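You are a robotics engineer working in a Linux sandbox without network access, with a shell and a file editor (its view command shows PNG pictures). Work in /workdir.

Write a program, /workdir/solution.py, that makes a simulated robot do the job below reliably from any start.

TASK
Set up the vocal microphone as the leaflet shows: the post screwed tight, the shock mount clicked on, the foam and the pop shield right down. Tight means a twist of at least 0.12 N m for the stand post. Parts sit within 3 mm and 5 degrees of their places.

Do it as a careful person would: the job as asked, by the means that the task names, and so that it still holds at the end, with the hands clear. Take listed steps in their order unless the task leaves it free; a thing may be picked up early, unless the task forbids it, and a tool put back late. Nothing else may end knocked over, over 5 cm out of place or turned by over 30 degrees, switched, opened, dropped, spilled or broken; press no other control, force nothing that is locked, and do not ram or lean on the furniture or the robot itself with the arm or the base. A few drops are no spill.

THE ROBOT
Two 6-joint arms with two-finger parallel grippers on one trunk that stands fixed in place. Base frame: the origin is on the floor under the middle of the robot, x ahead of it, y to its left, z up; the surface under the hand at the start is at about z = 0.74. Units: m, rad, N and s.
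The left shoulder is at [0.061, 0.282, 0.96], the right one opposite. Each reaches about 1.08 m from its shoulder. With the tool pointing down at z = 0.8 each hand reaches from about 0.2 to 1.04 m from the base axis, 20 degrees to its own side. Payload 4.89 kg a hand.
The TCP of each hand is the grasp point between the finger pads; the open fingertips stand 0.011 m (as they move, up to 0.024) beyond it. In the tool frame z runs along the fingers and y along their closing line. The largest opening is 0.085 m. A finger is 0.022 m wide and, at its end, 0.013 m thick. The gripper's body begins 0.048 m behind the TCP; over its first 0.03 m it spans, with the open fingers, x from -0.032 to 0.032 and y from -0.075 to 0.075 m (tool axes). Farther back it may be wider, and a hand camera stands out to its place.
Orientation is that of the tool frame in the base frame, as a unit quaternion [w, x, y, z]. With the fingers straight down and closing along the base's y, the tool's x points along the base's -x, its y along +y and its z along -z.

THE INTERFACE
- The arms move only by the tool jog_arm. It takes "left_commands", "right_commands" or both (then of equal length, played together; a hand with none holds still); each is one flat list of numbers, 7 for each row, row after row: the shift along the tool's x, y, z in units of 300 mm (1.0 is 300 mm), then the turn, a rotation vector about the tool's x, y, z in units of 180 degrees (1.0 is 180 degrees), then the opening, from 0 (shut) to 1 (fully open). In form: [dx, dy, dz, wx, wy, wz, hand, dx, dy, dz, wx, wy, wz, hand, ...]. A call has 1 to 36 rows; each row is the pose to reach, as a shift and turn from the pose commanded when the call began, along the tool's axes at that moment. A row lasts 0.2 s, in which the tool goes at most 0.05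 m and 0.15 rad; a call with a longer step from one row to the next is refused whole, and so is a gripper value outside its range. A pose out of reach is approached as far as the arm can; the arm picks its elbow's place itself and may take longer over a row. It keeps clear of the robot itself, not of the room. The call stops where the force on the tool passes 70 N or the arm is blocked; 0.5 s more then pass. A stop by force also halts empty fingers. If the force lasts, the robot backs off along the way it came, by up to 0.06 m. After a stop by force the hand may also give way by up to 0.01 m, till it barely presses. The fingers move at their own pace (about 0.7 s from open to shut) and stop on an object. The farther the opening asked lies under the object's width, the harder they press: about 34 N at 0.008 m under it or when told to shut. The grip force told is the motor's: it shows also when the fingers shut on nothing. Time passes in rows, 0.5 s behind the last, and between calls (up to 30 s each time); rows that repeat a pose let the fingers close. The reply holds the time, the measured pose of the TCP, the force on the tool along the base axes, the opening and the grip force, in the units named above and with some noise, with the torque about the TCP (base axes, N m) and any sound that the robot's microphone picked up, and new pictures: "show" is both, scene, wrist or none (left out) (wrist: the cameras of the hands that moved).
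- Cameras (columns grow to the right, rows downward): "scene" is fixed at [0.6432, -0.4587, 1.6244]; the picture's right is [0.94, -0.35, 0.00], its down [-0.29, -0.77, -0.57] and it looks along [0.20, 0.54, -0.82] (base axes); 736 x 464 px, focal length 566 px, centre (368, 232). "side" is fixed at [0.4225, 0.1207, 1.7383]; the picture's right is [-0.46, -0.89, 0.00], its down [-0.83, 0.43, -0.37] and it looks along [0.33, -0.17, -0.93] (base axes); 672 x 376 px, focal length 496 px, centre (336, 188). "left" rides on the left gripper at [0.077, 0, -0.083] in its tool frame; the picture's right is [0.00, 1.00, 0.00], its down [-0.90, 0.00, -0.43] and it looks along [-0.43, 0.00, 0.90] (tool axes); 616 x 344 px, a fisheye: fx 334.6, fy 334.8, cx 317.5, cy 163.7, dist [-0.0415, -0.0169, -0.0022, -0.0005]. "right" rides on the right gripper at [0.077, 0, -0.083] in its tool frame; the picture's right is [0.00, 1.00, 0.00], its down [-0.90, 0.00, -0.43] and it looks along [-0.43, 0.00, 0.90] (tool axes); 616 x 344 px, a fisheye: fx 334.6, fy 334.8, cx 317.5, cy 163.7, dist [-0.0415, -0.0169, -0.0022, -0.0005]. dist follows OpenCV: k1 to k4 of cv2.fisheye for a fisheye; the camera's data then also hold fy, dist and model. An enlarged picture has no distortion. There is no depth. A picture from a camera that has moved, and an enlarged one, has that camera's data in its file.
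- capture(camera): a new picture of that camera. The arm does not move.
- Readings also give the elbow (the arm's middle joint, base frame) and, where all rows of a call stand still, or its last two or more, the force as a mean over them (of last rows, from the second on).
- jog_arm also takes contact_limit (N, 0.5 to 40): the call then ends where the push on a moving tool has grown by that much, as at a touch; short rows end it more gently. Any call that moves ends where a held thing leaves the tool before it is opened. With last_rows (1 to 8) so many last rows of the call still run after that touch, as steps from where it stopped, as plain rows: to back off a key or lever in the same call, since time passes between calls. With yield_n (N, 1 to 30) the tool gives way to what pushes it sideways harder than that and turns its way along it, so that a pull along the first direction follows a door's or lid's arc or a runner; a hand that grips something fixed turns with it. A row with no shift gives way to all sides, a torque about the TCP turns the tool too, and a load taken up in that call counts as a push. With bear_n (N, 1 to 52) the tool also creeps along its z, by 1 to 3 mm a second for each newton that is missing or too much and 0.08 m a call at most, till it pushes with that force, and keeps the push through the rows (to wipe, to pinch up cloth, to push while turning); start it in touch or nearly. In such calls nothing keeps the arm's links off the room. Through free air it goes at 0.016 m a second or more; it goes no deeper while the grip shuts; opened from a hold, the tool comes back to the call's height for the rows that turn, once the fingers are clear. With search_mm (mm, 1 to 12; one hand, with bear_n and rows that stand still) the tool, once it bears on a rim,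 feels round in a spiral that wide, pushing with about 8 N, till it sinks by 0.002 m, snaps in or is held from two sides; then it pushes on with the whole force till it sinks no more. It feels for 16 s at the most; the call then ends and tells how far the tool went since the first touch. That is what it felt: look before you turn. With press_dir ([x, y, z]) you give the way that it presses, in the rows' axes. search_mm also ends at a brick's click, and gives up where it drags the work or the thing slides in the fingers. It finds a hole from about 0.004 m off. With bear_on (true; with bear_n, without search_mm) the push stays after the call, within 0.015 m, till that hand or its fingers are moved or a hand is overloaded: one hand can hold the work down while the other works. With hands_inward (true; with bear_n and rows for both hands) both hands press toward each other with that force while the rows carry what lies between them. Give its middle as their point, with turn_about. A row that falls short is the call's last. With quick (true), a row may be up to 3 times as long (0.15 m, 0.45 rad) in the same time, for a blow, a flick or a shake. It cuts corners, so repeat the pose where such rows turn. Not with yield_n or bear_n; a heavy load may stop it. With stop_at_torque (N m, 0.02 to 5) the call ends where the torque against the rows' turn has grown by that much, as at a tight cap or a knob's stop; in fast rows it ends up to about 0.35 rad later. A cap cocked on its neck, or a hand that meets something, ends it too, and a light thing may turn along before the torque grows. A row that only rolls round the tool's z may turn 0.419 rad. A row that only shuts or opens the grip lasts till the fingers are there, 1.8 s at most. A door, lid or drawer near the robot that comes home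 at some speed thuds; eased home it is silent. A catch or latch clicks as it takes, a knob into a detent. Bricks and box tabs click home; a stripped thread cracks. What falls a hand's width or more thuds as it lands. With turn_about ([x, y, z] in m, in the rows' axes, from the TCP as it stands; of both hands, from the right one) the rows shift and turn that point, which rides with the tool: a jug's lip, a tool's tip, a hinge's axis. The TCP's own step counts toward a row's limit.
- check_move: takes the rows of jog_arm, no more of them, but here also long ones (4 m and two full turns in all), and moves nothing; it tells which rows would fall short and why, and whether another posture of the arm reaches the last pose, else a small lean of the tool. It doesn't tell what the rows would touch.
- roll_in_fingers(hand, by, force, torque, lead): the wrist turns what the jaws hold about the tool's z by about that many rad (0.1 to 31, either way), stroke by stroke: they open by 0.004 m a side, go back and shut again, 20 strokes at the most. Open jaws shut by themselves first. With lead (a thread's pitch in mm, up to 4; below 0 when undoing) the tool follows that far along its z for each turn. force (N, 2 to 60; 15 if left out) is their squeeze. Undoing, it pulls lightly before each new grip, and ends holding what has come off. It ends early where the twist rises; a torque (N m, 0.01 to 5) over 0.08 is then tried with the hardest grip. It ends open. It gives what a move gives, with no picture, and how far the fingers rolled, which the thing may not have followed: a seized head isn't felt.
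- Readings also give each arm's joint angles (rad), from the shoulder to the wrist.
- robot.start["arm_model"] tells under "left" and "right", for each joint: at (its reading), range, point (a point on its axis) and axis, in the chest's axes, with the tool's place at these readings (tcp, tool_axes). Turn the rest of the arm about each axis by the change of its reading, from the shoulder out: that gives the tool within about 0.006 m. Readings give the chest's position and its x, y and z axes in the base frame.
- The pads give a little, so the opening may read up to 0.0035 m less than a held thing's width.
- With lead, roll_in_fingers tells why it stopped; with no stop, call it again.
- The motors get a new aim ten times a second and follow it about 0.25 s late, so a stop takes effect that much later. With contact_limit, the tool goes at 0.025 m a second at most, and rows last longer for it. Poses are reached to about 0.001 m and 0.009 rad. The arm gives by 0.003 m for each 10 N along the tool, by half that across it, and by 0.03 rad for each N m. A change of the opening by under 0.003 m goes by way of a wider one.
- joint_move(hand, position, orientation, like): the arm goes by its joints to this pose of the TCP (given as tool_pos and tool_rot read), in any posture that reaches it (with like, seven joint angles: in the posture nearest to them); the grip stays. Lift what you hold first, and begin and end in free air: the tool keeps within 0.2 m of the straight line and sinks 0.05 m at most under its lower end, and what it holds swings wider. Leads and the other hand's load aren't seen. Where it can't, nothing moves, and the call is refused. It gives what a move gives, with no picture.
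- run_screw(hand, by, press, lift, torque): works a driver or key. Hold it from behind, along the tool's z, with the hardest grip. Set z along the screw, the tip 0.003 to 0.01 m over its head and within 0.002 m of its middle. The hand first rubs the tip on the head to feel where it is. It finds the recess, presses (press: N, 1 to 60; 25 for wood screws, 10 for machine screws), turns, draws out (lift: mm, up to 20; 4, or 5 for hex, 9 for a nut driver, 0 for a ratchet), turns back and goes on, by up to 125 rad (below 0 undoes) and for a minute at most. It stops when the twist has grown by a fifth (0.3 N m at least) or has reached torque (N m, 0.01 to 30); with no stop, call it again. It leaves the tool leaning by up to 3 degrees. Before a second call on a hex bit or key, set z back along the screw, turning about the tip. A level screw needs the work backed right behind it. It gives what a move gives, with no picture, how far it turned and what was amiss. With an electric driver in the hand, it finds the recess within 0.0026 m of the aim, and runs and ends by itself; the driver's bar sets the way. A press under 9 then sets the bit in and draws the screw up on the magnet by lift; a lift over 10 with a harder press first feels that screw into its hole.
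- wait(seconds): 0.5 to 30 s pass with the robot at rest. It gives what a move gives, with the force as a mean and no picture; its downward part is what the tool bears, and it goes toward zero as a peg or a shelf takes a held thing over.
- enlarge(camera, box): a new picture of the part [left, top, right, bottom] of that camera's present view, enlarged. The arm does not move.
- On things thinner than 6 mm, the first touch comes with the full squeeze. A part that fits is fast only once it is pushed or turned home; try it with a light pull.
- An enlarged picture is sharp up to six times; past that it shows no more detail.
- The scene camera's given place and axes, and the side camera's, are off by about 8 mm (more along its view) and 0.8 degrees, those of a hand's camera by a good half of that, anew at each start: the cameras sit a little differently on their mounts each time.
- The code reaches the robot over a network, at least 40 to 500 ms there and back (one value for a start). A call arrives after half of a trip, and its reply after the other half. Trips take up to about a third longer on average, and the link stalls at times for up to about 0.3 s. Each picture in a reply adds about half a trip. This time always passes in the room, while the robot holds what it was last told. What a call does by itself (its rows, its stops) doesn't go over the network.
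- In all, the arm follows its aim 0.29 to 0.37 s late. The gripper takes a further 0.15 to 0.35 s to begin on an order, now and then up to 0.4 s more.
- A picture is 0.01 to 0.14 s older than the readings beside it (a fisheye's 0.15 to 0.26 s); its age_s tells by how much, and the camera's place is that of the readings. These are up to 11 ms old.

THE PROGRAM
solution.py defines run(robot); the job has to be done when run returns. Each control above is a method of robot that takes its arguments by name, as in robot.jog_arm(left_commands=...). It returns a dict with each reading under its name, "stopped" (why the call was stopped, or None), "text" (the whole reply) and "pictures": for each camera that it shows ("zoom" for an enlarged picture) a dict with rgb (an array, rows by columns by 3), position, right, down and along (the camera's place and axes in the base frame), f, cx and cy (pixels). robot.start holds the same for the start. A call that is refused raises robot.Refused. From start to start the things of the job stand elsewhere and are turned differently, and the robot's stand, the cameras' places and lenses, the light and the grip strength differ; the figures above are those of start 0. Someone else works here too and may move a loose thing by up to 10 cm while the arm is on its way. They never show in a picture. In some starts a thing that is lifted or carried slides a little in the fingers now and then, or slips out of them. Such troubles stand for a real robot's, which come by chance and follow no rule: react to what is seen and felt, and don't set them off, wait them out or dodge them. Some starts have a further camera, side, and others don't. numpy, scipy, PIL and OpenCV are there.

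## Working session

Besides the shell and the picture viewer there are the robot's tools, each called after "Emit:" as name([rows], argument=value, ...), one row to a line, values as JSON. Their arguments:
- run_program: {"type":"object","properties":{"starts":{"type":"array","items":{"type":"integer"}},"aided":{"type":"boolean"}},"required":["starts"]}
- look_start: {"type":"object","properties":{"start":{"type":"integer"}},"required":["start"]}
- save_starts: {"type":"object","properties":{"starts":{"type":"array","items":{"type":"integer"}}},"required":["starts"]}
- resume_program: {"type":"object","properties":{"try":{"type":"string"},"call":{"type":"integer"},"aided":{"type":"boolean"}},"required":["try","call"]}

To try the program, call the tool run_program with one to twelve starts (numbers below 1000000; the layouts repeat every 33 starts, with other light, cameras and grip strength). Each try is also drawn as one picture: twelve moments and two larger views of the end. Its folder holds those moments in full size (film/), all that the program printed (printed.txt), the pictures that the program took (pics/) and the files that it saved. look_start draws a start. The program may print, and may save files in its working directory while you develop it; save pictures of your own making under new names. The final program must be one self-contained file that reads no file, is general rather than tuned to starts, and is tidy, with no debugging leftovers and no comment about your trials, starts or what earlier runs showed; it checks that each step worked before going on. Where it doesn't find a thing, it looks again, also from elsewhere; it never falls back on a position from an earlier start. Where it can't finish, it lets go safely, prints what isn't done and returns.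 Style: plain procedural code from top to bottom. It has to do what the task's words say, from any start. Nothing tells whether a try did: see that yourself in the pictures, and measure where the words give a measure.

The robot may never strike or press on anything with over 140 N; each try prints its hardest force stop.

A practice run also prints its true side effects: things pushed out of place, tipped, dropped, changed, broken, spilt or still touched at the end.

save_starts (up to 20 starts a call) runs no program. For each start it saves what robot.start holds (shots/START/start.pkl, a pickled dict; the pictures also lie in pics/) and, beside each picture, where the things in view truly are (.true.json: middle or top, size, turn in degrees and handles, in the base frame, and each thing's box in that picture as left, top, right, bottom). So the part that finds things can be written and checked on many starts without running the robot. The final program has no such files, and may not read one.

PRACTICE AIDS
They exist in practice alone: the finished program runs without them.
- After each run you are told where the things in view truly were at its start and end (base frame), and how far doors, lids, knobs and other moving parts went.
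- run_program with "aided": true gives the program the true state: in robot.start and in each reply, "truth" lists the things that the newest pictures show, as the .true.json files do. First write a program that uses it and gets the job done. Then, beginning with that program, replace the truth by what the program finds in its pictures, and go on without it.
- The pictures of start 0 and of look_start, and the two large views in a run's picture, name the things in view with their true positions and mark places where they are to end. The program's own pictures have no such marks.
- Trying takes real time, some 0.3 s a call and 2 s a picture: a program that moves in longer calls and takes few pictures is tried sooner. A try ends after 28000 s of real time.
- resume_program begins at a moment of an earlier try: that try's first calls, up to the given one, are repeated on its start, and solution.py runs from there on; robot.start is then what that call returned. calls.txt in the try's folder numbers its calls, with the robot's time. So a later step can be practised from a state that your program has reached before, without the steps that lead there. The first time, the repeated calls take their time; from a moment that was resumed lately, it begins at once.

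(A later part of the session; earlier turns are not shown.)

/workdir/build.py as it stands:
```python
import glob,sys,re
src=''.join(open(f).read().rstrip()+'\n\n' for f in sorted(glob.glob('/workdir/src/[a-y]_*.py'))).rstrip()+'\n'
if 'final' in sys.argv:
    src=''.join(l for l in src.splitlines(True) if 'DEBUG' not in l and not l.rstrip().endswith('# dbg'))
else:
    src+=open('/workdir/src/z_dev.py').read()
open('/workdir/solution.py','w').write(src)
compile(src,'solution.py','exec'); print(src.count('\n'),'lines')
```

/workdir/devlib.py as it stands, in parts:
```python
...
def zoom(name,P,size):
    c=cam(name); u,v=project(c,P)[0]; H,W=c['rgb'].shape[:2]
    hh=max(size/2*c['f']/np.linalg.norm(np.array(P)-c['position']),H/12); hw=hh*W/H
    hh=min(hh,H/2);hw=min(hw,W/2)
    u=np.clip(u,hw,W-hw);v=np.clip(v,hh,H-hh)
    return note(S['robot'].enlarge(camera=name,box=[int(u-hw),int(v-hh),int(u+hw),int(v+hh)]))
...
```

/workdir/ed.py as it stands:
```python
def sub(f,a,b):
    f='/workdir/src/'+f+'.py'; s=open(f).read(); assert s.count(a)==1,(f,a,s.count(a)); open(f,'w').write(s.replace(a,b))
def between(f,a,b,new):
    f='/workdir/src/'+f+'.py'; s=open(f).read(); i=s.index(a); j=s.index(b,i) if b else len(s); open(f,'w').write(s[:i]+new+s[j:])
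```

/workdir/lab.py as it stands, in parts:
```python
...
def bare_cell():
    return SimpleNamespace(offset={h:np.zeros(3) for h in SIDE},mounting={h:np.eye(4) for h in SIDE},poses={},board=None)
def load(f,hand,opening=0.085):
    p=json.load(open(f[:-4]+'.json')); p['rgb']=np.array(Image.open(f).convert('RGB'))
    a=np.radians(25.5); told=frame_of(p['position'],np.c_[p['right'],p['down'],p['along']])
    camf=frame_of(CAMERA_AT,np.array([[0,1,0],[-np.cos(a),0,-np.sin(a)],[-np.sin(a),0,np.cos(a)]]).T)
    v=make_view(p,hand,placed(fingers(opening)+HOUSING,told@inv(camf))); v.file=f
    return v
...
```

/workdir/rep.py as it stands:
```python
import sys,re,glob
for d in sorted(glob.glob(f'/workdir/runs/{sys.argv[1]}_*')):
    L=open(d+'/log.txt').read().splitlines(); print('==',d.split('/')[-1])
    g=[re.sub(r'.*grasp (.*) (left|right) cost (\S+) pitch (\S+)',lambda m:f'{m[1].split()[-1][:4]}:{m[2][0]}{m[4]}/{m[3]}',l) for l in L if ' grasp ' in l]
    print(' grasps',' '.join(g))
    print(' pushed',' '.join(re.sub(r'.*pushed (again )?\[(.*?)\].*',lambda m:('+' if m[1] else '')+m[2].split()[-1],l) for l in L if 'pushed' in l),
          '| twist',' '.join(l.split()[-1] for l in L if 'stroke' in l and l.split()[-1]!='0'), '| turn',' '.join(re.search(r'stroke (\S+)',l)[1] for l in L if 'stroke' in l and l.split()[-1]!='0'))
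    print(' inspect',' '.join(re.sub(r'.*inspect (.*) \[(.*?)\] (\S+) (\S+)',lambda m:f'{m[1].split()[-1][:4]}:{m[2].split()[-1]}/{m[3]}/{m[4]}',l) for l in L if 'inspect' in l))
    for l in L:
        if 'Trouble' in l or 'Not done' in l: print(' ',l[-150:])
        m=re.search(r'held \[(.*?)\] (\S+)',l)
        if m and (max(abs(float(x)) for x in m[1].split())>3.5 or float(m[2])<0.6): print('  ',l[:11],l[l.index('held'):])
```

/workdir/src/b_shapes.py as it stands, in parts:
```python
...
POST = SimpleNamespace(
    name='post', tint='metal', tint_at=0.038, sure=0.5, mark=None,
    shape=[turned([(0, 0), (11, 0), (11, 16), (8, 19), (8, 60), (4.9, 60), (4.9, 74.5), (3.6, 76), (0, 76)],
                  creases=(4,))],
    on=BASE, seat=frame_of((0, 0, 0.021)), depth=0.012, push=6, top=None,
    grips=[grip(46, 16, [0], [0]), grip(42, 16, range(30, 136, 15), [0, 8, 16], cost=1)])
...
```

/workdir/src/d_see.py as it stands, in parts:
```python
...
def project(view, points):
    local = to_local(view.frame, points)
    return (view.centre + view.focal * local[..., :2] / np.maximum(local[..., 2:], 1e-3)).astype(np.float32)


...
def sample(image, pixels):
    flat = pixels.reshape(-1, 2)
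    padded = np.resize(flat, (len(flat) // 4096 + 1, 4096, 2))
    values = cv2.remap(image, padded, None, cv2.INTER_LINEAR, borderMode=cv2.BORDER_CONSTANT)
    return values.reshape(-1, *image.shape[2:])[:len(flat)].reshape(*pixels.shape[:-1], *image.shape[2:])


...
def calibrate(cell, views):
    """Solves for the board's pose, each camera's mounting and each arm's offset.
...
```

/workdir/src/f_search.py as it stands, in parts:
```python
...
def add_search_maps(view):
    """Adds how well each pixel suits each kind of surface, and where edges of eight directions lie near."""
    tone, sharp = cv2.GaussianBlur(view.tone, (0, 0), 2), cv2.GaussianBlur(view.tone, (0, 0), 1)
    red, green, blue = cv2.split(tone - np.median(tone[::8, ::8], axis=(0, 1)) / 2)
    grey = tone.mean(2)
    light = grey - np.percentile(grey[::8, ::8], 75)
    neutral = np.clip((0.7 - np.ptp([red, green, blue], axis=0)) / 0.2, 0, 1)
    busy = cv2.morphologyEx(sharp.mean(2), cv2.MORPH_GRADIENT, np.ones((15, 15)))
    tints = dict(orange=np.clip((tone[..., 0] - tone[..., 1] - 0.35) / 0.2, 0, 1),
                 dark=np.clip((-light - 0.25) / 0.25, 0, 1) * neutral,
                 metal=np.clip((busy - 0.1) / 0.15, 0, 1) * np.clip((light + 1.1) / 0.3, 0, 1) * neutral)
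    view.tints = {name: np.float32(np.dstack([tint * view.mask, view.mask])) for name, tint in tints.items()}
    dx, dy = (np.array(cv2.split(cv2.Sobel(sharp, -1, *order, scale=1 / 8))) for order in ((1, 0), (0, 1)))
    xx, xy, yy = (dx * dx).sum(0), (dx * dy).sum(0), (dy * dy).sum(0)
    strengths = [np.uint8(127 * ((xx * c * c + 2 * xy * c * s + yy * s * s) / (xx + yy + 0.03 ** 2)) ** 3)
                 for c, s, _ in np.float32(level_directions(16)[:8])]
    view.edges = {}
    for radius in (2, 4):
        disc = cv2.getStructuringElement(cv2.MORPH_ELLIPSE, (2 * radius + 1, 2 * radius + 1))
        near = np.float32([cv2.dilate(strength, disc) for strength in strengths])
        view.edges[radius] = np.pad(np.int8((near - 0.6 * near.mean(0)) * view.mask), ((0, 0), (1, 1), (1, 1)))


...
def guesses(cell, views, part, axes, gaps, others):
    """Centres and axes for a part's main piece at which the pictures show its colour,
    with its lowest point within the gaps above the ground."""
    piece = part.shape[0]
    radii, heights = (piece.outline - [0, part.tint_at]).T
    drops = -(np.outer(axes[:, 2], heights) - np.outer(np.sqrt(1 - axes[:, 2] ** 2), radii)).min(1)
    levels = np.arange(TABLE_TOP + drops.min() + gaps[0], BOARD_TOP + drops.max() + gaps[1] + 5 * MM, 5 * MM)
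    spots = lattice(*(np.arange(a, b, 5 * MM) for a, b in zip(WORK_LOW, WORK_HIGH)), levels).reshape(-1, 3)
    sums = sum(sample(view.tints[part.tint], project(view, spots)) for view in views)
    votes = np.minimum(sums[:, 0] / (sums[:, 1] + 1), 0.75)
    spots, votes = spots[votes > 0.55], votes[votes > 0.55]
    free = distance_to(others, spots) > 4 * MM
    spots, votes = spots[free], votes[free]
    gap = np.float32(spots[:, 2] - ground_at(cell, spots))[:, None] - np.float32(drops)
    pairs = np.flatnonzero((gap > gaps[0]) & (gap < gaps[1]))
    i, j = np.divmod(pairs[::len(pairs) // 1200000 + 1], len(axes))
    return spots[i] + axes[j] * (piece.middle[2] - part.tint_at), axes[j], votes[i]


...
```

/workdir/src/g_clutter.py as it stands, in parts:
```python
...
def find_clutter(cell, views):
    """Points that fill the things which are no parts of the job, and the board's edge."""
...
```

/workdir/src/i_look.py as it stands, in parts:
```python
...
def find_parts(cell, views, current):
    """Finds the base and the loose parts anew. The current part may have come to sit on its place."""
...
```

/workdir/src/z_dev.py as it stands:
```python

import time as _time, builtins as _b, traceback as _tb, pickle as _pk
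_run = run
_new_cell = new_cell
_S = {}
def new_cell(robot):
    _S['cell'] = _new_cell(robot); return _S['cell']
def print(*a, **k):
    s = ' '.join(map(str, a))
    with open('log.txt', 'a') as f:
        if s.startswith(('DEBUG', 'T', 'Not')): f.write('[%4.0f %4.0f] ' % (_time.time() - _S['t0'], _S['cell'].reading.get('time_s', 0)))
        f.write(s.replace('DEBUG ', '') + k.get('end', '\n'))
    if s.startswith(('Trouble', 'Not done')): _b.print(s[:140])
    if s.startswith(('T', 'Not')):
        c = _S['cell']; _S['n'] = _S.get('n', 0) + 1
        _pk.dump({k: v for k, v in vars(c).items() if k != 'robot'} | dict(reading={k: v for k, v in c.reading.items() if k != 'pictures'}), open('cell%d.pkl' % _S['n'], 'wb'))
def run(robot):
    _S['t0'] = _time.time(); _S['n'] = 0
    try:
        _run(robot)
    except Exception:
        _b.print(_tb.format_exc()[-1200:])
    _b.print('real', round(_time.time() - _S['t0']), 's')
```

Emit:
run_program(starts=[38,39,41,42,43,45,46,49,57,58,70,73])

```text
start 38: the simulator could not run this start; take another

start 39: the program ran to its end; ended at 814 s after 212 calls; force stops 0; side effects: none; picture: runs/027_start39/film.png
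truly, at the start (base frame, m): round stand base middle [0.689, 0.084, 0.769], turned 12.0 degrees; vocal microphone middle [0.952, -0.041, 0.814], turned 100.0 degrees; foam windscreen middle [0.88, 0.084, 0.786], turned -18.0 degrees; pop shield middle [0.868, 0.181, 0.864], turned -90.0 degrees; stand post middle [0.666, -0.087, 0.79], turned -109.0 degrees; shock mount middle [0.791, -0.128, 0.778], turned 111.0 degrees; synthesiser tuning knob middle [0.775, -0.337, 0.803], turned to -0.0 degrees (shut -135.0, open 135.0); synthesiser speed knob middle [0.775, -0.409, 0.803], turned to -0.0 degrees (shut -135.0, open 135.0); desk synthesiser middle [0.723, -0.445, 0.769], turned -90.0 degrees; synthesiser brightness knob middle [0.775, -0.481, 0.803], turned to -0.0 degrees (shut -135.0, open 135.0); blue patch plug middle [0.876, -0.253, 0.746], turned -90.0 degrees; blue patch plug middle [0.876, -0.287, 0.746], turned -90.0 degrees; purple patch plug middle [0.876, -0.323, 0.746], turned -90.0 degrees; purple patch plug middle [0.876, -0.357, 0.746], turned -90.0 degrees; synthesiser loudness knob middle [0.775, -0.553, 0.803], turned to -0.0 degrees (shut -135.0, open 135.0); yellow patch plug middle [0.876, -0.393, 0.746], turned -90.0 degrees
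truly, at the end (base frame, m): round stand base middle [0.69, 0.084, 0.769], turned 12.0 degrees; vocal microphone middle [0.69, 0.083, 0.92], turned 113.0 degrees; foam windscreen middle [0.691, 0.083, 0.962], turned -52.0 degrees; pop shield middle [0.636, 0.072, 0.88], turned -168.0 degrees; stand post middle [0.69, 0.084, 0.811], turned -78.0 degrees; shock mount middle [0.69, 0.084, 0.859], turned 138.0 degrees
truly, parts that move: synthesiser tuning knob turns from -135 (shut) to 135 (open) degrees: -0 at the start, -0 to -0 on the way, -0 at the end; synthesiser speed knob turns from -135 (shut) to 135 (open) degrees: -0 at the start, -0 to -0 on the way, -0 at the end; synthesiser brightness knob turns from -135 (shut) to 135 (open) degrees: -0 at the start, -0 to -0 on the way, -0 at the end; synthesiser loudness knob turns from -135 (shut) to 135 (open) degrees: -0 at the start, -0 to -0 on the way, -0 at the end
real 1779 s

start 41: the simulator could not run this start; take another

start 42: the program ran to its end; ended at 834 s after 229 calls; force stops 0; side effects: none; picture: runs/027_start42/film.png
truly, at the start (base frame, m): round stand base middle [0.65, 0.121, 0.769], turned -95.0 degrees; vocal microphone middle [0.812, -0.209, 0.802], turned 3.0 degrees; foam windscreen middle [0.778, 0.016, 0.786], turned -147.0 degrees; pop shield middle [0.814, 0.139, 0.864], turned -95.0 degrees; stand post middle [0.619, -0.185, 0.778], turned 157.0 degrees; shock mount middle [0.701, -0.208, 0.766], turned 123.0 degrees; synthesiser tuning knob middle [0.725, -0.337, 0.803], turned to -0.0 degrees (shut -135.0, open 135.0); synthesiser speed knob middle [0.725, -0.409, 0.803], turned to -0.0 degrees (shut -135.0, open 135.0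); synthesiser brightness knob middle [0.725, -0.481, 0.803], turned to -0.0 degrees (shut -135.0, open 135.0); desk synthesiser middle [0.673, -0.445, 0.769], turned -90.0 degrees; blue patch plug middle [0.826, -0.287, 0.746], turned -90.0 degrees; blue patch plug middle [0.826, -0.253, 0.746], turned -90.0 degrees; purple patch plug middle [0.826, -0.323, 0.746], turned -90.0 degrees; purple patch plug middle [0.826, -0.357, 0.746], turned -90.0 degrees; yellow patch plug middle [0.826, -0.393, 0.746], turned -90.0 degrees; red t-shirt middle [0.687, 0.671, 0.774]
truly, at the end (base frame, m): round stand base middle [0.651, 0.12, 0.769], turned -96.0 degrees; vocal microphone middle [0.651, 0.12, 0.92], turned 42.0 degrees; foam windscreen middle [0.651, 0.119, 0.962], turned -138.0 degrees; pop shield middle [0.656, 0.175, 0.88], turned -96.0 degrees; stand post middle [0.651, 0.12, 0.811], turned -158.0 degrees; shock mount middle [0.651, 0.12, 0.859], turned 163.0 degrees
truly, parts that move: synthesiser tuning knob turns from -135 (shut) to 135 (open) degrees: -0 at the start, -0 to -0 on the way, -0 at the end; synthesiser speed knob turns from -135 (shut) to 135 (open) degrees: -0 at the start, -0 to -0 on the way, -0 at the end; synthesiser brightness knob turns from -135 (shut) to 135 (open) degrees: -0 at the start, -0 to -0 on the way, -0 at the end; synthesiser loudness knob turns from -135 (shut) to 135 (open) degrees: -0 at the start, -0 to -0 on the way, -0 at the end
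real 1844 s

start 43: the simulator could not run this start; take another

start 45: the program ran to its end; ended at 786 s after 222 calls; force stops 0; side effects: none; picture: runs/027_start45/film.png
truly, at the start (base frame, m): round stand base middle [0.639, 0.207, 0.769], turned 141.0 degrees; vocal microphone middle [0.822, -0.042, 0.814], turned 15.0 degrees; foam windscreen middle [0.808, 0.124, 0.786], turned 113.0 degrees; pop shield middle [0.797, 0.27, 0.864], turned -90.0 degrees; stand post middle [0.608, 0.043, 0.79], turned -122.0 degrees; shock mount middle [0.704, -0.124, 0.766], turned 158.0 degrees; synthesiser tuning knob middle [0.725, -0.237, 0.803], turned to -0.0 degrees (shut -135.0, open 135.0); synthesiser speed knob middle [0.725, -0.309, 0.803], turned to -0.0 degrees (shut -135.0, open 135.0); desk synthesiser middle [0.673, -0.345, 0.769], turned -90.0 degrees; red t-shirt middle [0.687, 0.771, 0.774]; synthesiser brightness knob middle [0.725, -0.381, 0.803], turned to -0.0 degrees (shut -135.0, open 135.0); blue patch plug middle [0.826, -0.153, 0.746], turned -90.0 degrees; blue patch plug middle [0.826, -0.187, 0.746], turned -90.0 degrees; purple patch plug middle [0.826, -0.223, 0.746], turned -90.0 degrees; purple patch plug middle [0.826, -0.257, 0.746], turned -90.0 degrees; microphone work board middle [0.736, 0.123, 0.757], turned -90.0 degrees
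truly, at the end (base frame, m): round stand base middle [0.639, 0.207, 0.769], turned 141.0 degrees; vocal microphone middle [0.639, 0.208, 0.92], turned 37.0 degrees; foam windscreen middle [0.639, 0.209, 0.962], turned 118.0 degrees; pop shield middle [0.684, 0.172, 0.88], turned -39.0 degrees; stand post middle [0.639, 0.207, 0.811], turned -128.0 degrees; shock mount middle [0.639, 0.207, 0.859], turned -121.0 degrees
truly, parts that move: synthesiser tuning knob turns from -135 (shut) to 135 (open) degrees: -0 at the start, -0 to -0 on the way, -0 at the end; synthesiser speed knob turns from -135 (shut) to 135 (open) degrees: -0 at the start, -0 to -0 on the way, -0 at the end; synthesiser brightness knob turns from -135 (shut) to 135 (open) degrees: -0 at the start, -0 to -0 on the way, -0 at the end; synthesiser loudness knob turns from -135 (shut) to 135 (open) degrees: -0 at the start, -0 to -0 on the way, -0 at the end
real 1735 s

start 46: the program did not end by itself; ended at 62 s after 31 calls; force stops 0; side effects: none; picture: runs/027_start46/film.png
truly, at the start (base frame, m): round stand base middle [0.645, 0.061, 0.769], turned 61.0 degrees; vocal microphone middle [0.892, -0.221, 0.762], turned 2.0 degrees; foam windscreen middle [0.859, 0.094, 0.786], turned 7.0 degrees; pop shield middle [0.8, 0.201, 0.864], turned -90.0 degrees; stand post middle [0.695, -0.167, 0.778], turned -145.0 degrees; shock mount middle [0.774, -0.122, 0.778], turned 0.0 degrees; synthesiser tuning knob middle [0.725, -0.287, 0.803], turned to -0.0 degrees (shut -135.0, open 135.0); synthesiser speed knob middle [0.725, -0.359, 0.803], turned to -0.0 degrees (shut -135.0, open 135.0); desk synthesiser middle [0.673, -0.395, 0.769], turned -90.0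 degrees; synthesiser brightness knob middle [0.725, -0.431, 0.803], turned to -0.0 degrees (shut -135.0, open 135.0); microphone work board middle [0.74, 0.055, 0.757], turned -90.0 degrees; synthesiser loudness knob middle [0.725, -0.503, 0.803], turned to -0.0 degrees (shut -135.0, open 135.0)
truly, at the end (base frame, m): round stand base middle [0.645, 0.061, 0.769], turned 61.0 degrees; vocal microphone middle [0.892, -0.221, 0.762], turned 2.0 degrees; foam windscreen middle [0.859, 0.094, 0.786], turned 7.0 degrees; pop shield middle [0.8, 0.201, 0.864], turned -90.0 degrees; stand post middle [0.695, -0.167, 0.778], turned -145.0 degrees; shock mount middle [0.774, -0.122, 0.778], turned 0.0 degrees
truly, parts that move: synthesiser tuning knob turns from -135 (shut) to 135 (open) degrees: -0 at the start, -0 to -0 on the way, -0 at the end; synthesiser speed knob turns from -135 (shut) to 135 (open) degrees: -0 at the start, -0 to -0 on the way, -0 at the end; synthesiser brightness knob turns from -135 (shut) to 135 (open) degrees: -0 at the start, -0 to -0 on the way, -0 at the end; synthesiser loudness knob turns from -135 (shut) to 135 (open) degrees: -0 at the start, -0 to -0 on the way, -0 at the end

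start 49: the simulator could not run this start; take another

start 57: the program ran to its end; ended at 811 s after 218 calls; force stops 0; side effects: none; picture: runs/027_start57/film.png
truly, at the start (base frame, m): round stand base middle [0.722, -0.054, 0.769], turned 58.0 degrees; vocal microphone middle [0.971, -0.243, 0.802], turned 148.0 degrees; foam windscreen middle [0.791, 0.106, 0.786], turned -51.0 degrees; pop shield middle [0.899, 0.102, 0.864], turned -87.0 degrees; stand post middle [0.751, -0.272, 0.778], turned 166.0 degrees; shock mount middle [0.866, -0.205, 0.778], turned -163.0 degrees; synthesiser tuning knob middle [0.825, -0.387, 0.803], turned to -0.0 degrees (shut -135.0, open 135.0); desk synthesiser middle [0.773, -0.495, 0.769], turned -90.0 degrees; synthesiser speed knob middle [0.825, -0.459, 0.803], turned to -0.0 degrees (shut -135.0, open 135.0); synthesiser brightness knob middle [0.825, -0.531, 0.803], turned to -0.0 degrees (shut -135.0, open 135.0); synthesiser loudness knob middle [0.825, -0.603, 0.803], turned to -0.0 degrees (shut -135.0, open 135.0)
truly, at the end (base frame, m): round stand base middle [0.722, -0.054, 0.769], turned 58.0 degrees; vocal microphone middle [0.721, -0.054, 0.92], turned 161.0 degrees; foam windscreen middle [0.722, -0.053, 0.962], turned -75.0 degrees; pop shield middle [0.69, -0.103, 0.88], turned -121.0 degrees; stand post middle [0.722, -0.054, 0.811], turned 141.0 degrees; shock mount middle [0.722, -0.054, 0.859], turned -135.0 degrees
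truly, parts that move: synthesiser tuning knob turns from -135 (shut) to 135 (open) degrees: -0 at the start, -0 to -0 on the way, -0 at the end; synthesiser speed knob turns from -135 (shut) to 135 (open) degrees: -0 at the start, -0 to -0 on the way, -0 at the end; synthesiser brightness knob turns from -135 (shut) to 135 (open) degrees: -0 at the start, -0 to -0 on the way, -0 at the end; synthesiser loudness knob turns from -135 (shut) to 135 (open) degrees: -0 at the start, -0 to -0 on the way, -0 at the end
real 1797 s

start 58: the simulator could not run this start; take another

start 70: the simulator could not run this start; take another

start 73: the simulator could not run this start; take another
```

```bash
cd /workdir; ls runs | grep 027; for s in 46 38 70; do echo "-- $s"; ls runs/027_start$s 2>/dev/null; tail -3 runs/027_start$s/log.txt runs/027_start$s/printed.txt 2>/dev/null| cut -c1-300; tail -2 runs/027_start$s/calls.txt 2>/dev/null; done; free -m; nproc; cat /sys/fs/cgroup/memory.max /sys/fs/cgroup/memory.peak /sys/fs/cgroup/memory.events 2>/dev/null; python rep.py 027 2>&1 | tail -40
```

```text
027_start38
027_start39
027_start41
027_start42
027_start43
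027_start45
027_start46
027_start49
027_start57
027_start58
027_start70
027_start73
-- 46
calls.txt
film
film.png
log.txt
pics
printed.txt
solution.py
30 55.7 s enlarge
31 61.9 s jog_arm
-- 38
log.txt
pics
printed.txt
solution.py
-- 70
log.txt
pics
printed.txt
solution.py
               total        used        free      shared  buff/cache   available
Mem:            3987         381        3592          13         244        3606
Swap:              0           0           0
2
== 027_start41
 grasps 
 pushed  | twist  | turn 
 inspect 
== 027_start42
 grasps post:l0/4.32 moun:r0/2.15 micr:r0/0.29 foam:r0/0.47 shie:l0/3.64
 pushed 6.3 0. -0.1 -0.1 3. +2.8 | twist 0.188 | turn 22.3
 inspect post:5.4/0.2/0.8 post:0.3/0.2/0.78 moun:-0.1/0.3/0.88 micr:-0.3/0.4/0.87 foam:0.2/0.6/0.93 shie:0./0.8/0.76
== 027_start43
 grasps 
 pushed  | twist  | turn 
 inspect 
== 027_start45
 grasps post:l0/2.09 moun:l0/0.38 micr:r15/0.51 foam:r15/0.66 shie:l0/3.57
 pushed 6.5 -0.9 0.3 0.3 0.7 | twist 0.058 0.198 | turn 22.8 23.1
 inspect post:5.5/0.3/0.75 post:1.4/0.1/0.81 moun:-0.7/0.1/0.87 micr:-0.1/0.3/0.87 foam:0.2/0.7/0.81 shie:-0.4/0.1/0.84
== 027_start46
 grasps 
 pushed  | twist  | turn 
 inspect 
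== 027_start49
 grasps 
 pushed  | twist  | turn 
 inspect 
== 027_start57
 grasps post:r0/2.37 moun:r0/1.2 micr:r15/0.65 foam:l15/1.47 shie:l15/4.16
 pushed 6. -0.1 -0.2 0. 0.2 | twist 0.032 0.183 | turn 21.6 21.9
 inspect post:5.1/0.2/0.8 post:0.5/0.2/0.8 moun:-0.2/0.1/0.85 micr:-0.1/0.1/0.88 foam:-0.1/0.3/0.97 shie:-0.4/0.6/0.92
== 027_start58
 grasps 
 pushed  | twist  | turn 
 inspect 
== 027_start70
 grasps 
 pushed  | twist  | turn 
 inspect 
== 027_start73
 grasps 
 pushed  | twist  | turn 
 inspect 
```

```bash
cd /workdir && tail -2 runs/027_start38/log.txt; cat > t2.py <<'EOF'
from lab import *
import resource,tracemalloc
rss=lambda:resource.getrusage(resource.RUSAGE_SELF).ru_maxrss//1024
print('import',rss())
R=sys.argv[1]
fs=sorted(glob.glob(f'/workdir/runs/{R}/pics/*zoom.png'))[:12]
V=[load(f,'right' if i<6 else 'left') for i,f in enumerate(fs)]
print(V[0].rgb.shape,'views',rss())
c=bare_cell(); c.fitted=[]; c.held=dict(left=None,right=None); c.fixtures=[]; c.missing=set()
tracemalloc.start()
def stage(n,f):
    tracemalloc.reset_peak(); t=time.process_time(); r=f(); cur,pk=tracemalloc.get_traced_memory(); print(n,'rss',rss(),'cur',cur>>20,'peak',pk>>20,'t',round(time.process_time()-t,1)); return r
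stage('maps',lambda:[add_search_maps(v) for v in V])
stage('cal',lambda:calibrate(c,V))
_s=search
def search(cell,views,part,others): return stage(' search '+part.name,lambda:_s(cell,views,part,others))
find_parts(c,V,POST)
stage('clutter',lambda:find_clutter(c,V))
EOF
python t2.py 027_start46 | cut -c1-120
```

```text
[ 641   71] found base (array([0.6937, 0.0675, 0.752 ]), 0) 0.89 2536
import 83
(616, 616, 3) views 176
maps rss 436 cur 174 peak 245 t 3.1
cal rss 436 cur 174 peak 231 t 6.2
DEBUG found base (array([0.645, 0.061, 0.752]), 0) 0.92 2446
DEBUG found pop shield (array([0.8  , 0.2  , 0.752]), 1) 0.82 2251
DEBUG found foam (array([0.859, 0.094, 0.752]), 0) 0.98 1008
DEBUG found microphone (array([ 0.89 , -0.157,  0.762]), 90) 0.83 1336
DEBUG found shock mount (array([ 0.774, -0.122,  0.752]), 0) 0.81 1338
DEBUG found post (array([ 0.695, -0.167,  0.74 ]), 0) 0.79 793
clutter rss 498 cur 174 peak 217 t 6.6
```

```bash
cd /workdir && cat > t4.py <<'EOF'
from ed import *
sub('f_search',"np.float32(np.dstack([tint * view.mask, view.mask]))","np.uint8(255 * np.dstack([tint * view.mask, view.mask]))")
sub('f_search',"sums = sum(sample(view.tints[part.tint], project(view, spots)) for view in views)","sums = sum(sample(view.tints[part.tint], project(view, spots)) / np.float32(255) for view in views)")
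EOF
python t4.py; sed -i 's/^_s=search/import lab; _s=lab.search/; s/^find_parts(c,V,POST)/lab.search=search; find_parts(c,V,POST)/' t2.py; python t2.py 027_start46 | cut -c1-120
```

```text
import 83
(616, 616, 3) views 176
maps rss 359 cur 96 peak 166 t 3.0
cal rss 366 cur 96 peak 153 t 5.9
 search base rss 366 cur 96 peak 108 t 4.8
DEBUG found base (array([0.645, 0.061, 0.752]), 0) 0.92 2446
 search pop shield rss 366 cur 96 peak 123 t 17.6
DEBUG found pop shield (array([0.8  , 0.2  , 0.752]), 1) 0.82 2251
 search foam rss 366 cur 96 peak 108 t 4.7
DEBUG found foam (array([0.859, 0.094, 0.752]), 0) 0.98 1008
 search microphone rss 384 cur 96 peak 149 t 28.6
DEBUG found microphone (array([ 0.89 , -0.157,  0.762]), 90) 0.83 1336
 search shock mount rss 384 cur 96 peak 109 t 10.8
DEBUG found shock mount (array([ 0.774, -0.122,  0.752]), 0) 0.81 1338
 search post rss 384 cur 96 peak 111 t 6.5
DEBUG found post (array([ 0.695, -0.167,  0.74 ]), 0) 0.79 793
clutter rss 424 cur 96 peak 139 t 7.9
```

```bash
cd /workdir && python build.py && cat runs/027_start39/log.txt | cut -c1-170 | grep -v "reach\|stroke" | head -50
```

```text
1574 lines
[ 683  154] found base (array([0.6895, 0.0837, 0.752 ]), 0) 0.91 2504
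[ 716  154] found pop shield (array([0.8682, 0.1795, 0.7518]), 1) 0.8 2345
[ 720  154] found foam (array([0.8807, 0.0837, 0.752 ]), 0) 0.99 1023
[ 728  154] found microphone (array([ 0.9516, -0.041 ,  0.752 ]), 0) 0.85 1713
[ 734  154] found shock mount (array([ 0.7915, -0.1277,  0.752 ]), 0) 0.81 1331
[ 743  154] found post (array([ 0.6663, -0.0875,  0.752 ]), 0) 0.83 818
[ 772  154] grasp post left cost 2.31 pitch 0
[ 807  193] close post [ 0.2  0.  -0. ] 0.76 89
[ 848  220]  stack [0.  0.1 0. ] 0.91 431 held [-0.4 -0.8 -1. ] 0.84 77 off [-0.2  1.3 46.7] 0.6
[ 866  230]  stack [-0.1  0.1  0. ] 0.87 394 held [ 0.1 -0.4  0.1] 0.9 80 off [ 0.4 -0.5 16.8] 0.3
[ 874  239] pushed [-0.1 -0.3  6.3] [-0.2, -0.4, 0.2] 0 stopped in row 7 (le
[ 913  259]  stack [-0.1 -0.9  0. ] 0.93 371 inspect post [-0.2 -0.1  5. ] 0.0 0.86
[ 942  288] screw right -3.1 2.5 5.0
[1144  410] twists [0.18, 0.2, 0.22, 0.17, 0.23, 0.23]
[1179  432]  stack [0.5 0.9 0. ] 0.87 388 inspect post [-0.1  0.   0.2] 0.1 0.82
[1180  432] The post is on.
[1186  432] grasp shock mount right cost 0.97 pitch 0
[1212  458] close shock mount [ 0.1 -0.3 -0. ] 0.86 124
[1254  481]  stack [ 0.  -0.2  0. ] 0.79 438 held [0.1 0.7 0.4] 0.8 182 off [-1.7  1.5 50. ] 0.2
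[1274  492]  stack [ 0.1 -0.3  0. ] 0.8 405 held [-0.2 -0.4 -0.1] 0.83 187 off [-0.9  0.7 20.3] 0.2
[1284  504] pushed [0.3 0.2 0. ] [-2.7, -0.8, 13.8] 1 None
[1307  519]  stack [-0.1 -0.   0. ] 0.87 316 inspect shock mount [-0.1 -0.1 -0.1] 0.3 0.84
[1308  519] The shock mount is on.
[1310  519] grasp microphone right cost 0.82 pitch 30
[1329  537] close microphone [-0.1 -0.4 -0. ] 0.88 172
[1372  563]  stack [0.  0.3 0. ] 0.81 284 held [ 0.1 -0.2 -0.6] 0.87 242 off [ 1.5 -1.1 60.1] 0.4
[1391  572]  stack [ 0.1 -0.   0. ] 0.82 303 held [ 0.1  0.2 -0.1] 0.82 248 off [-0.1 -0.4 33.8] 0.5
[1411  586] pushed [-0.9  0.3 -0. ] [3.0, 0.8, 1.5] 0 None
[1434  598]  stack [-0.1 -0.1  0. ] 0.82 359 inspect microphone [-0.4 -0.1 -0.2] 0.1 0.87
[1435  598] The microphone is on.
[1440  598] grasp foam right cost 1.03 pitch 30
[1460  620] close foam [ 0.1 -0.2 -0. ] 0.97 96
[1509  648]  stack [ 0.2  0.2 -0. ] 0.91 307 held [-0.3  0.5  1. ] 0.93 127 off [-1.8  1.1 93.4] 0.4
[1532  658]  stack [-0.2  0.1 -0. ] 0.88 311 held [ 0.2  0.1 -0.2] 0.92 122 off [ 0.5  0.  59.6] 0.5
[1556  675] pushed [-0.2  0.3 -0. ] [-0.3, 0.8, 5.8] 0 None
[1580  688]  stack [ 0.  -0.1 -0. ] 0.86 247 inspect foam [-1.   0.1  0.2] 0.4 0.95
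[1580  688] The foam is on.
[1582  688] grasp pop shield left cost 4.82 pitch 15
[1608  710] close pop shield [ 0.8 -0.2  0. ] 0.95 206
[1673  748]  stack [-0.1  0.   0. ] 0.89 680 socket -0.1 0.93 140 held [-1.1 -1.   0.1] 0.87 253 off [-4.2 -0.9 56.8] 0.3
[1702  763]  stack [-0.1  0.   0. ] 0.88 641 socket -0.0 0.9 107 held [-0.3  0.2  0.7] 0.86 284 off [-0.3  0.  23.7] 0.3
[1727  781] pushed [1.  0.8 2.9] [-1.5, -0.7, 1.8] 0 stopped in row 14 (l
[1732  783] pushed again [1.3 0.3 2.8] [-1.6, -0.5, 0.7]
[1763  797]  stack [ 0.1 -0.   0. ] 0.78 642 socket -0.2 0.91 83 inspect pop shield [-0.1  0.2 -0.1] 0.9 0.89
[1764  797] The pop shield is on.
```

Emit:
run_program(starts=[71,79,82,91,103,106])

```text
start 71: the program ran to its end; ended at 653 s after 246 calls; force stops 0; side effects: none; picture: runs/028_start71/film.png
truly, at the start (base frame, m): round stand base middle [0.694, 0.067, 0.769], turned 178.0 degrees; vocal microphone middle [0.896, 0.029, 0.814], turned 115.0 degrees; foam windscreen middle [0.899, 0.134, 0.786], turned -111.0 degrees; pop shield middle [0.845, 0.232, 0.864], turned -90.0 degrees; stand post middle [0.594, 0.017, 0.778], turned 158.0 degrees; shock mount middle [0.762, -0.117, 0.766], turned -101.0 degrees; synthesiser tuning knob middle [0.775, -0.237, 0.803], turned to -0.0 degrees (shut -135.0, open 135.0); synthesiser speed knob middle [0.775, -0.309, 0.803], turned to -0.0 degrees (shut -135.0, open 135.0); synthesiser brightness knob middle [0.775, -0.381, 0.803], turned to -0.0 degrees (shut -135.0, open 135.0); desk synthesiser middle [0.723, -0.345, 0.769], turned -90.0 degrees; synthesiser loudness knob middle [0.775, -0.453, 0.803], turned to -0.0 degrees (shut -135.0, open 135.0); purple patch plug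 middle [0.876, -0.257, 0.746], turned -90.0 degrees; yellow patch plug middle [0.876, -0.293, 0.746], turned -90.0 degrees; purple patch plug middle [0.876, -0.223, 0.746], turned -90.0 degrees; yellow patch plug middle [0.876, -0.327, 0.746], turned -90.0 degrees; blue patch plug middle [0.876, -0.187, 0.746], turned -90.0 degrees
truly, at the end (base frame, m): round stand base middle [0.695, 0.068, 0.769], turned 178.0 degrees; vocal microphone middle [0.696, 0.068, 0.92], turned 112.0 degrees; foam windscreen middle [0.695, 0.068, 0.962], turned -146.0 degrees; pop shield middle [0.752, 0.066, 0.88], turned 179.0 degrees; stand post middle [0.695, 0.068, 0.811], turned 161.0 degrees; shock mount middle [0.695, 0.068, 0.859], turned -162.0 degrees
truly, parts that move: synthesiser tuning knob turns from -135 (shut) to 135 (open) degrees: -0 at the start, -0 to -0 on the way, -0 at the end; synthesiser speed knob turns from -135 (shut) to 135 (open) degrees: -0 at the start, -0 to -0 on the way, -0 at the end; synthesiser brightness knob turns from -135 (shut) to 135 (open) degrees: -0 at the start, -0 to -0 on the way, -0 at the end; synthesiser loudness knob turns from -135 (shut) to 135 (open) degrees: -0 at the start, -0 to -0 on the way, -0 at the end
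real 1177 s

start 79: the program ran to its end; ended at 847 s after 347 calls; force stops 0; side effects: none; picture: runs/028_start79/film.png
truly, at the start (base frame, m): round stand base middle [0.645, 0.061, 0.769], turned 61.0 degrees; vocal microphone middle [0.892, -0.221, 0.762], turned 2.0 degrees; foam windscreen middle [0.859, 0.094, 0.786], turned 7.0 degrees; pop shield middle [0.8, 0.201, 0.864], turned -90.0 degrees; stand post middle [0.695, -0.167, 0.778], turned -145.0 degrees; shock mount middle [0.774, -0.122, 0.778], turned 0.0 degrees; synthesiser tuning knob middle [0.725, -0.287, 0.803], turned to -0.0 degrees (shut -135.0, open 135.0); synthesiser speed knob middle [0.725, -0.359, 0.803], turned to -0.0 degrees (shut -135.0, open 135.0); desk synthesiser middle [0.673, -0.395, 0.769], turned -90.0 degrees; microphone work board middle [0.74, 0.055, 0.757], turned -90.0 degrees; synthesiser brightness knob middle [0.725, -0.431, 0.803], turned to -0.0 degrees (shut -135.0, open 135.0); blue patch plug middle [0.826, -0.203, 0.746], turned -90.0 degrees; blue patch plug middle [0.826, -0.237, 0.746], turned -90.0 degrees; synthesiser loudness knob middle [0.725, -0.503, 0.803], turned to -0.0 degrees (shut -135.0, open 135.0); purple patch plug middle [0.826, -0.273, 0.746], turned -93.0 degrees; purple patch plug middle [0.826, -0.307, 0.746], turned -90.0 degrees
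truly, at the end (base frame, m): round stand base middle [0.645, 0.062, 0.769], turned 60.0 degrees; vocal microphone middle [0.645, 0.063, 0.92], turned 131.0 degrees; foam windscreen middle [0.646, 0.062, 0.962], turned -22.0 degrees; pop shield middle [0.616, 0.011, 0.88], turned -119.0 degrees; stand post middle [0.645, 0.062, 0.811], turned -144.0 degrees; shock mount middle [0.645, 0.062, 0.859], turned -30.0 degrees
truly, parts that move: synthesiser tuning knob turns from -135 (shut) to 135 (open) degrees: -0 at the start, -0 to -0 on the way, -0 at the end; synthesiser speed knob turns from -135 (shut) to 135 (open) degrees: -0 at the start, -0 to -0 on the way, -0 at the end; synthesiser brightness knob turns from -135 (shut) to 135 (open) degrees: -0 at the start, -0 to -0 on the way, -0 at the end; synthesiser loudness knob turns from -135 (shut) to 135 (open) degrees: -0 at the start, -0 to -0 on the way, -0 at the end
Trouble: the shock mount is no longer where it was
real 1593 s

start 82: the program ran to its end; ended at 593 s after 214 calls; force stops 0; side effects: none; picture: runs/028_start82/film.png
truly, at the start (base frame, m): round stand base middle [0.714, 0.26, 0.769], turned 84.0 degrees; vocal microphone middle [0.949, -0.164, 0.762], turned 178.0 degrees; foam windscreen middle [0.86, 0.02, 0.786], turned 22.0 degrees; pop shield middle [0.85, 0.251, 0.864], turned -90.0 degrees; stand post middle [0.66, -0.112, 0.778], turned -96.0 degrees; shock mount middle [0.818, -0.07, 0.778], turned 82.0 degrees
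truly, at the end (base frame, m): round stand base middle [0.715, 0.259, 0.769], turned 84.0 degrees; vocal microphone middle [0.715, 0.259, 0.92], turned 13.0 degrees; foam windscreen middle [0.715, 0.26, 0.962], turned 47.0 degrees; pop shield middle [0.709, 0.203, 0.88], turned -97.0 degrees; stand post middle [0.715, 0.259, 0.811], turned -8.0 degrees; shock mount middle [0.715, 0.259, 0.859], turned 107.0 degrees
truly, parts that move: synthesiser tuning knob turns from -135 (shut) to 135 (open) degrees: -0 at the start, -0 to -0 on the way, -0 at the end; synthesiser speed knob turns from -135 (shut) to 135 (open) degrees: -0 at the start, -0 to -0 on the way, -0 at the end; synthesiser brightness knob turns from -135 (shut) to 135 (open) degrees: -0 at the start, -0 to -0 on the way, -0 at the end; synthesiser loudness knob turns from -135 (shut) to 135 (open) degrees: -0 at the start, -0 to -0 on the way, -0 at the end
real 1049 s

start 91: the program ran to its end; ended at 656 s after 250 calls; force stops 0; side effects: none; picture: runs/028_start91/film.png
truly, at the start (base frame, m): round stand base middle [0.618, 0.053, 0.769], turned -123.0 degrees; vocal microphone middle [0.829, -0.066, 0.814], turned -173.0 degrees; foam windscreen middle [0.837, 0.048, 0.786], turned -117.0 degrees; pop shield middle [0.8, 0.152, 0.864], turned -90.0 degrees; stand post middle [0.617, -0.201, 0.778], turned 0.0 degrees; shock mount middle [0.693, -0.201, 0.763], turned -158.0 degrees; synthesiser tuning knob middle [0.725, -0.337, 0.803], turned to -0.0 degrees (shut -135.0, open 135.0); synthesiser speed knob middle [0.725, -0.409, 0.803], turned to -0.0 degrees (shut -135.0, open 135.0); desk synthesiser middle [0.673, -0.445, 0.769], turned -90.0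 degrees; synthesiser brightness knob middle [0.725, -0.481, 0.803], turned to -0.0 degrees (shut -135.0, open 135.0); synthesiser loudness knob middle [0.725, -0.553, 0.803], turned to -0.0 degrees (shut -135.0, open 135.0); microphone work board middle [0.74, 0.005, 0.757], turned -90.0 degrees; blue patch plug middle [0.826, -0.287, 0.746], turned -90.0 degrees; purple patch plug middle [0.826, -0.323, 0.746], turned -90.0 degrees; blue patch plug middle [0.826, -0.253, 0.746], turned -90.0 degrees; purple patch plug middle [0.826, -0.357, 0.746], turned -90.0 degrees
truly, at the end (base frame, m): round stand base middle [0.618, 0.051, 0.769], turned -123.0 degrees; vocal microphone middle [0.618, 0.05, 0.92], turned -175.0 degrees; foam windscreen middle [0.618, 0.05, 0.962], turned -150.0 degrees; pop shield middle [0.649, 0.099, 0.88], turned -123.0 degrees; stand post middle [0.618, 0.051, 0.811], turned 65.0 degrees; shock mount middle [0.618, 0.051, 0.859], turned 15.0 degrees
truly, parts that move: synthesiser tuning knob turns from -135 (shut) to 135 (open) degrees: -0 at the start, -0 to -0 on the way, -0 at the end; synthesiser speed knob turns from -135 (shut) to 135 (open) degrees: -0 at the start, -0 to -0 on the way, -0 at the end; synthesiser brightness knob turns from -135 (shut) to 135 (open) degrees: -0 at the start, -0 to -0 on the way, -0 at the end; synthesiser loudness knob turns from -135 (shut) to 135 (open) degrees: -0 at the start, -0 to -0 on the way, -0 at the end
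real 1226 s

start 103: the program ran to its end; ended at 811 s after 278 calls; force stops 0; side effects: none; picture: runs/028_start103/film.png
truly, at the start (base frame, m): round stand base middle [0.625, 0.136, 0.769], turned 136.0 degrees; vocal microphone middle [0.98, -0.083, 0.759], turned 73.0 degrees; foam windscreen middle [0.593, -0.091, 0.786], turned -109.0 degrees; pop shield middle [0.818, 0.191, 0.864], turned -94.0 degrees; stand post middle [0.695, -0.14, 0.778], turned -64.0 degrees; shock mount middle [0.755, -0.074, 0.778], turned 32.0 degrees; synthesiser tuning knob middle [0.725, -0.287, 0.803], turned to -0.0 degrees (shut -135.0, open 135.0); synthesiser speed knob middle [0.725, -0.359, 0.803], turned to -0.0 degrees (shut -135.0, open 135.0); blue patch plug middle [0.826, -0.203, 0.746], turned -90.0 degrees; blue patch plug middle [0.826, -0.237, 0.746], turned -90.0 degrees; desk synthesiser middle [0.673, -0.395, 0.769], turned -90.0 degrees; purple patch plug middle [0.826, -0.273, 0.746], turned -90.0 degrees; synthesiser brightness knob middle [0.725, -0.431, 0.803], turned to -0.0 degrees (shut -135.0, open 135.0); purple patch plug middle [0.826, -0.307, 0.746], turned -90.0 degrees; yellow patch plug middle [0.826, -0.343, 0.746], turned -90.0 degrees; yellow patch plug middle [0.826, -0.377, 0.746], turned -90.0 degrees
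truly, at the end (base frame, m): round stand base middle [0.625, 0.138, 0.769], turned 136.0 degrees; vocal microphone middle [0.625, 0.138, 0.92], turned 79.0 degrees; foam windscreen middle [0.625, 0.139, 0.962], turned -97.0 degrees; pop shield middle [0.662, 0.095, 0.88], turned -44.0 degrees; stand post middle [0.625, 0.138, 0.811], turned -27.0 degrees; shock mount middle [0.625, 0.138, 0.859], turned -22.0 degrees
truly, parts that move: synthesiser tuning knob turns from -135 (shut) to 135 (open) degrees: -0 at the start, -0 to -0 on the way, -0 at the end; synthesiser speed knob turns from -135 (shut) to 135 (open) degrees: -0 at the start, -0 to -0 on the way, -0 at the end; synthesiser brightness knob turns from -135 (shut) to 135 (open) degrees: -0 at the start, -0 to -0 on the way, -0 at the end; synthesiser loudness knob turns from -135 (shut) to 135 (open) degrees: -0 at the start, -0 to -0 on the way, -0 at the end
Trouble: the left arm has no free way
real 1473 s

start 106: the program ran to its end; ended at 642 s after 241 calls; force stops 0; side effects: none; picture: runs/028_start106/film.png
truly, at the start (base frame, m): round stand base middle [0.632, 0.26, 0.769], turned 171.0 degrees; vocal microphone middle [0.909, 0.065, 0.814], turned 94.0 degrees; foam windscreen middle [0.645, 0.116, 0.786], turned -79.0 degrees; pop shield middle [0.792, 0.302, 0.864], turned -88.0 degrees; stand post middle [0.594, 0.037, 0.79], turned -149.0 degrees; shock mount middle [0.743, -0.043, 0.766], turned -174.0 degrees; synthesiser tuning knob middle [0.725, -0.187, 0.803], turned to -0.0 degrees (shut -135.0, open 135.0); synthesiser speed knob middle [0.725, -0.259, 0.803], turned to -0.0 degrees (shut -135.0, open 135.0); desk synthesiser middle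 [0.673, -0.295, 0.769], turned -90.0 degrees; synthesiser brightness knob middle [0.725, -0.331, 0.803], turned to -0.0 degrees (shut -135.0, open 135.0); blue patch plug middle [0.826, -0.137, 0.746], turned -90.0 degrees; blue patch plug middle [0.826, -0.103, 0.746], turned -90.0 degrees; purple patch plug middle [0.826, -0.173, 0.746], turned -90.0 degrees; synthesiser loudness knob middle [0.725, -0.403, 0.803], turned to -0.0 degrees (shut -135.0, open 135.0); purple patch plug middle [0.826, -0.207, 0.746], turned -90.0 degrees; yellow patch plug middle [0.826, -0.243, 0.746], turned -90.0 degrees
truly, at the end (base frame, m): round stand base middle [0.634, 0.262, 0.769], turned 171.0 degrees; vocal microphone middle [0.634, 0.262, 0.92], turned 83.0 degrees; foam windscreen middle [0.633, 0.262, 0.962], turned -87.0 degrees; pop shield middle [0.692, 0.252, 0.88], turned -9.0 degrees; stand post middle [0.634, 0.262, 0.811], turned -166.0 degrees; shock mount middle [0.634, 0.262, 0.859], turned -166.0 degrees
truly, parts that move: synthesiser tuning knob turns from -135 (shut) to 135 (open) degrees: -0 at the start, -0 to -0 on the way, -0 at the end; synthesiser speed knob turns from -135 (shut) to 135 (open) degrees: -0 at the start, -0 to -0 on the way, -0 at the end; synthesiser brightness knob turns from -135 (shut) to 135 (open) degrees: -0 at the start, -0 to -0 on the way, -0 at the end; synthesiser loudness knob turns from -135 (shut) to 135 (open) degrees: -0 at the start, -0 to -0 on the way, -0 at the end
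real 1141 s
```

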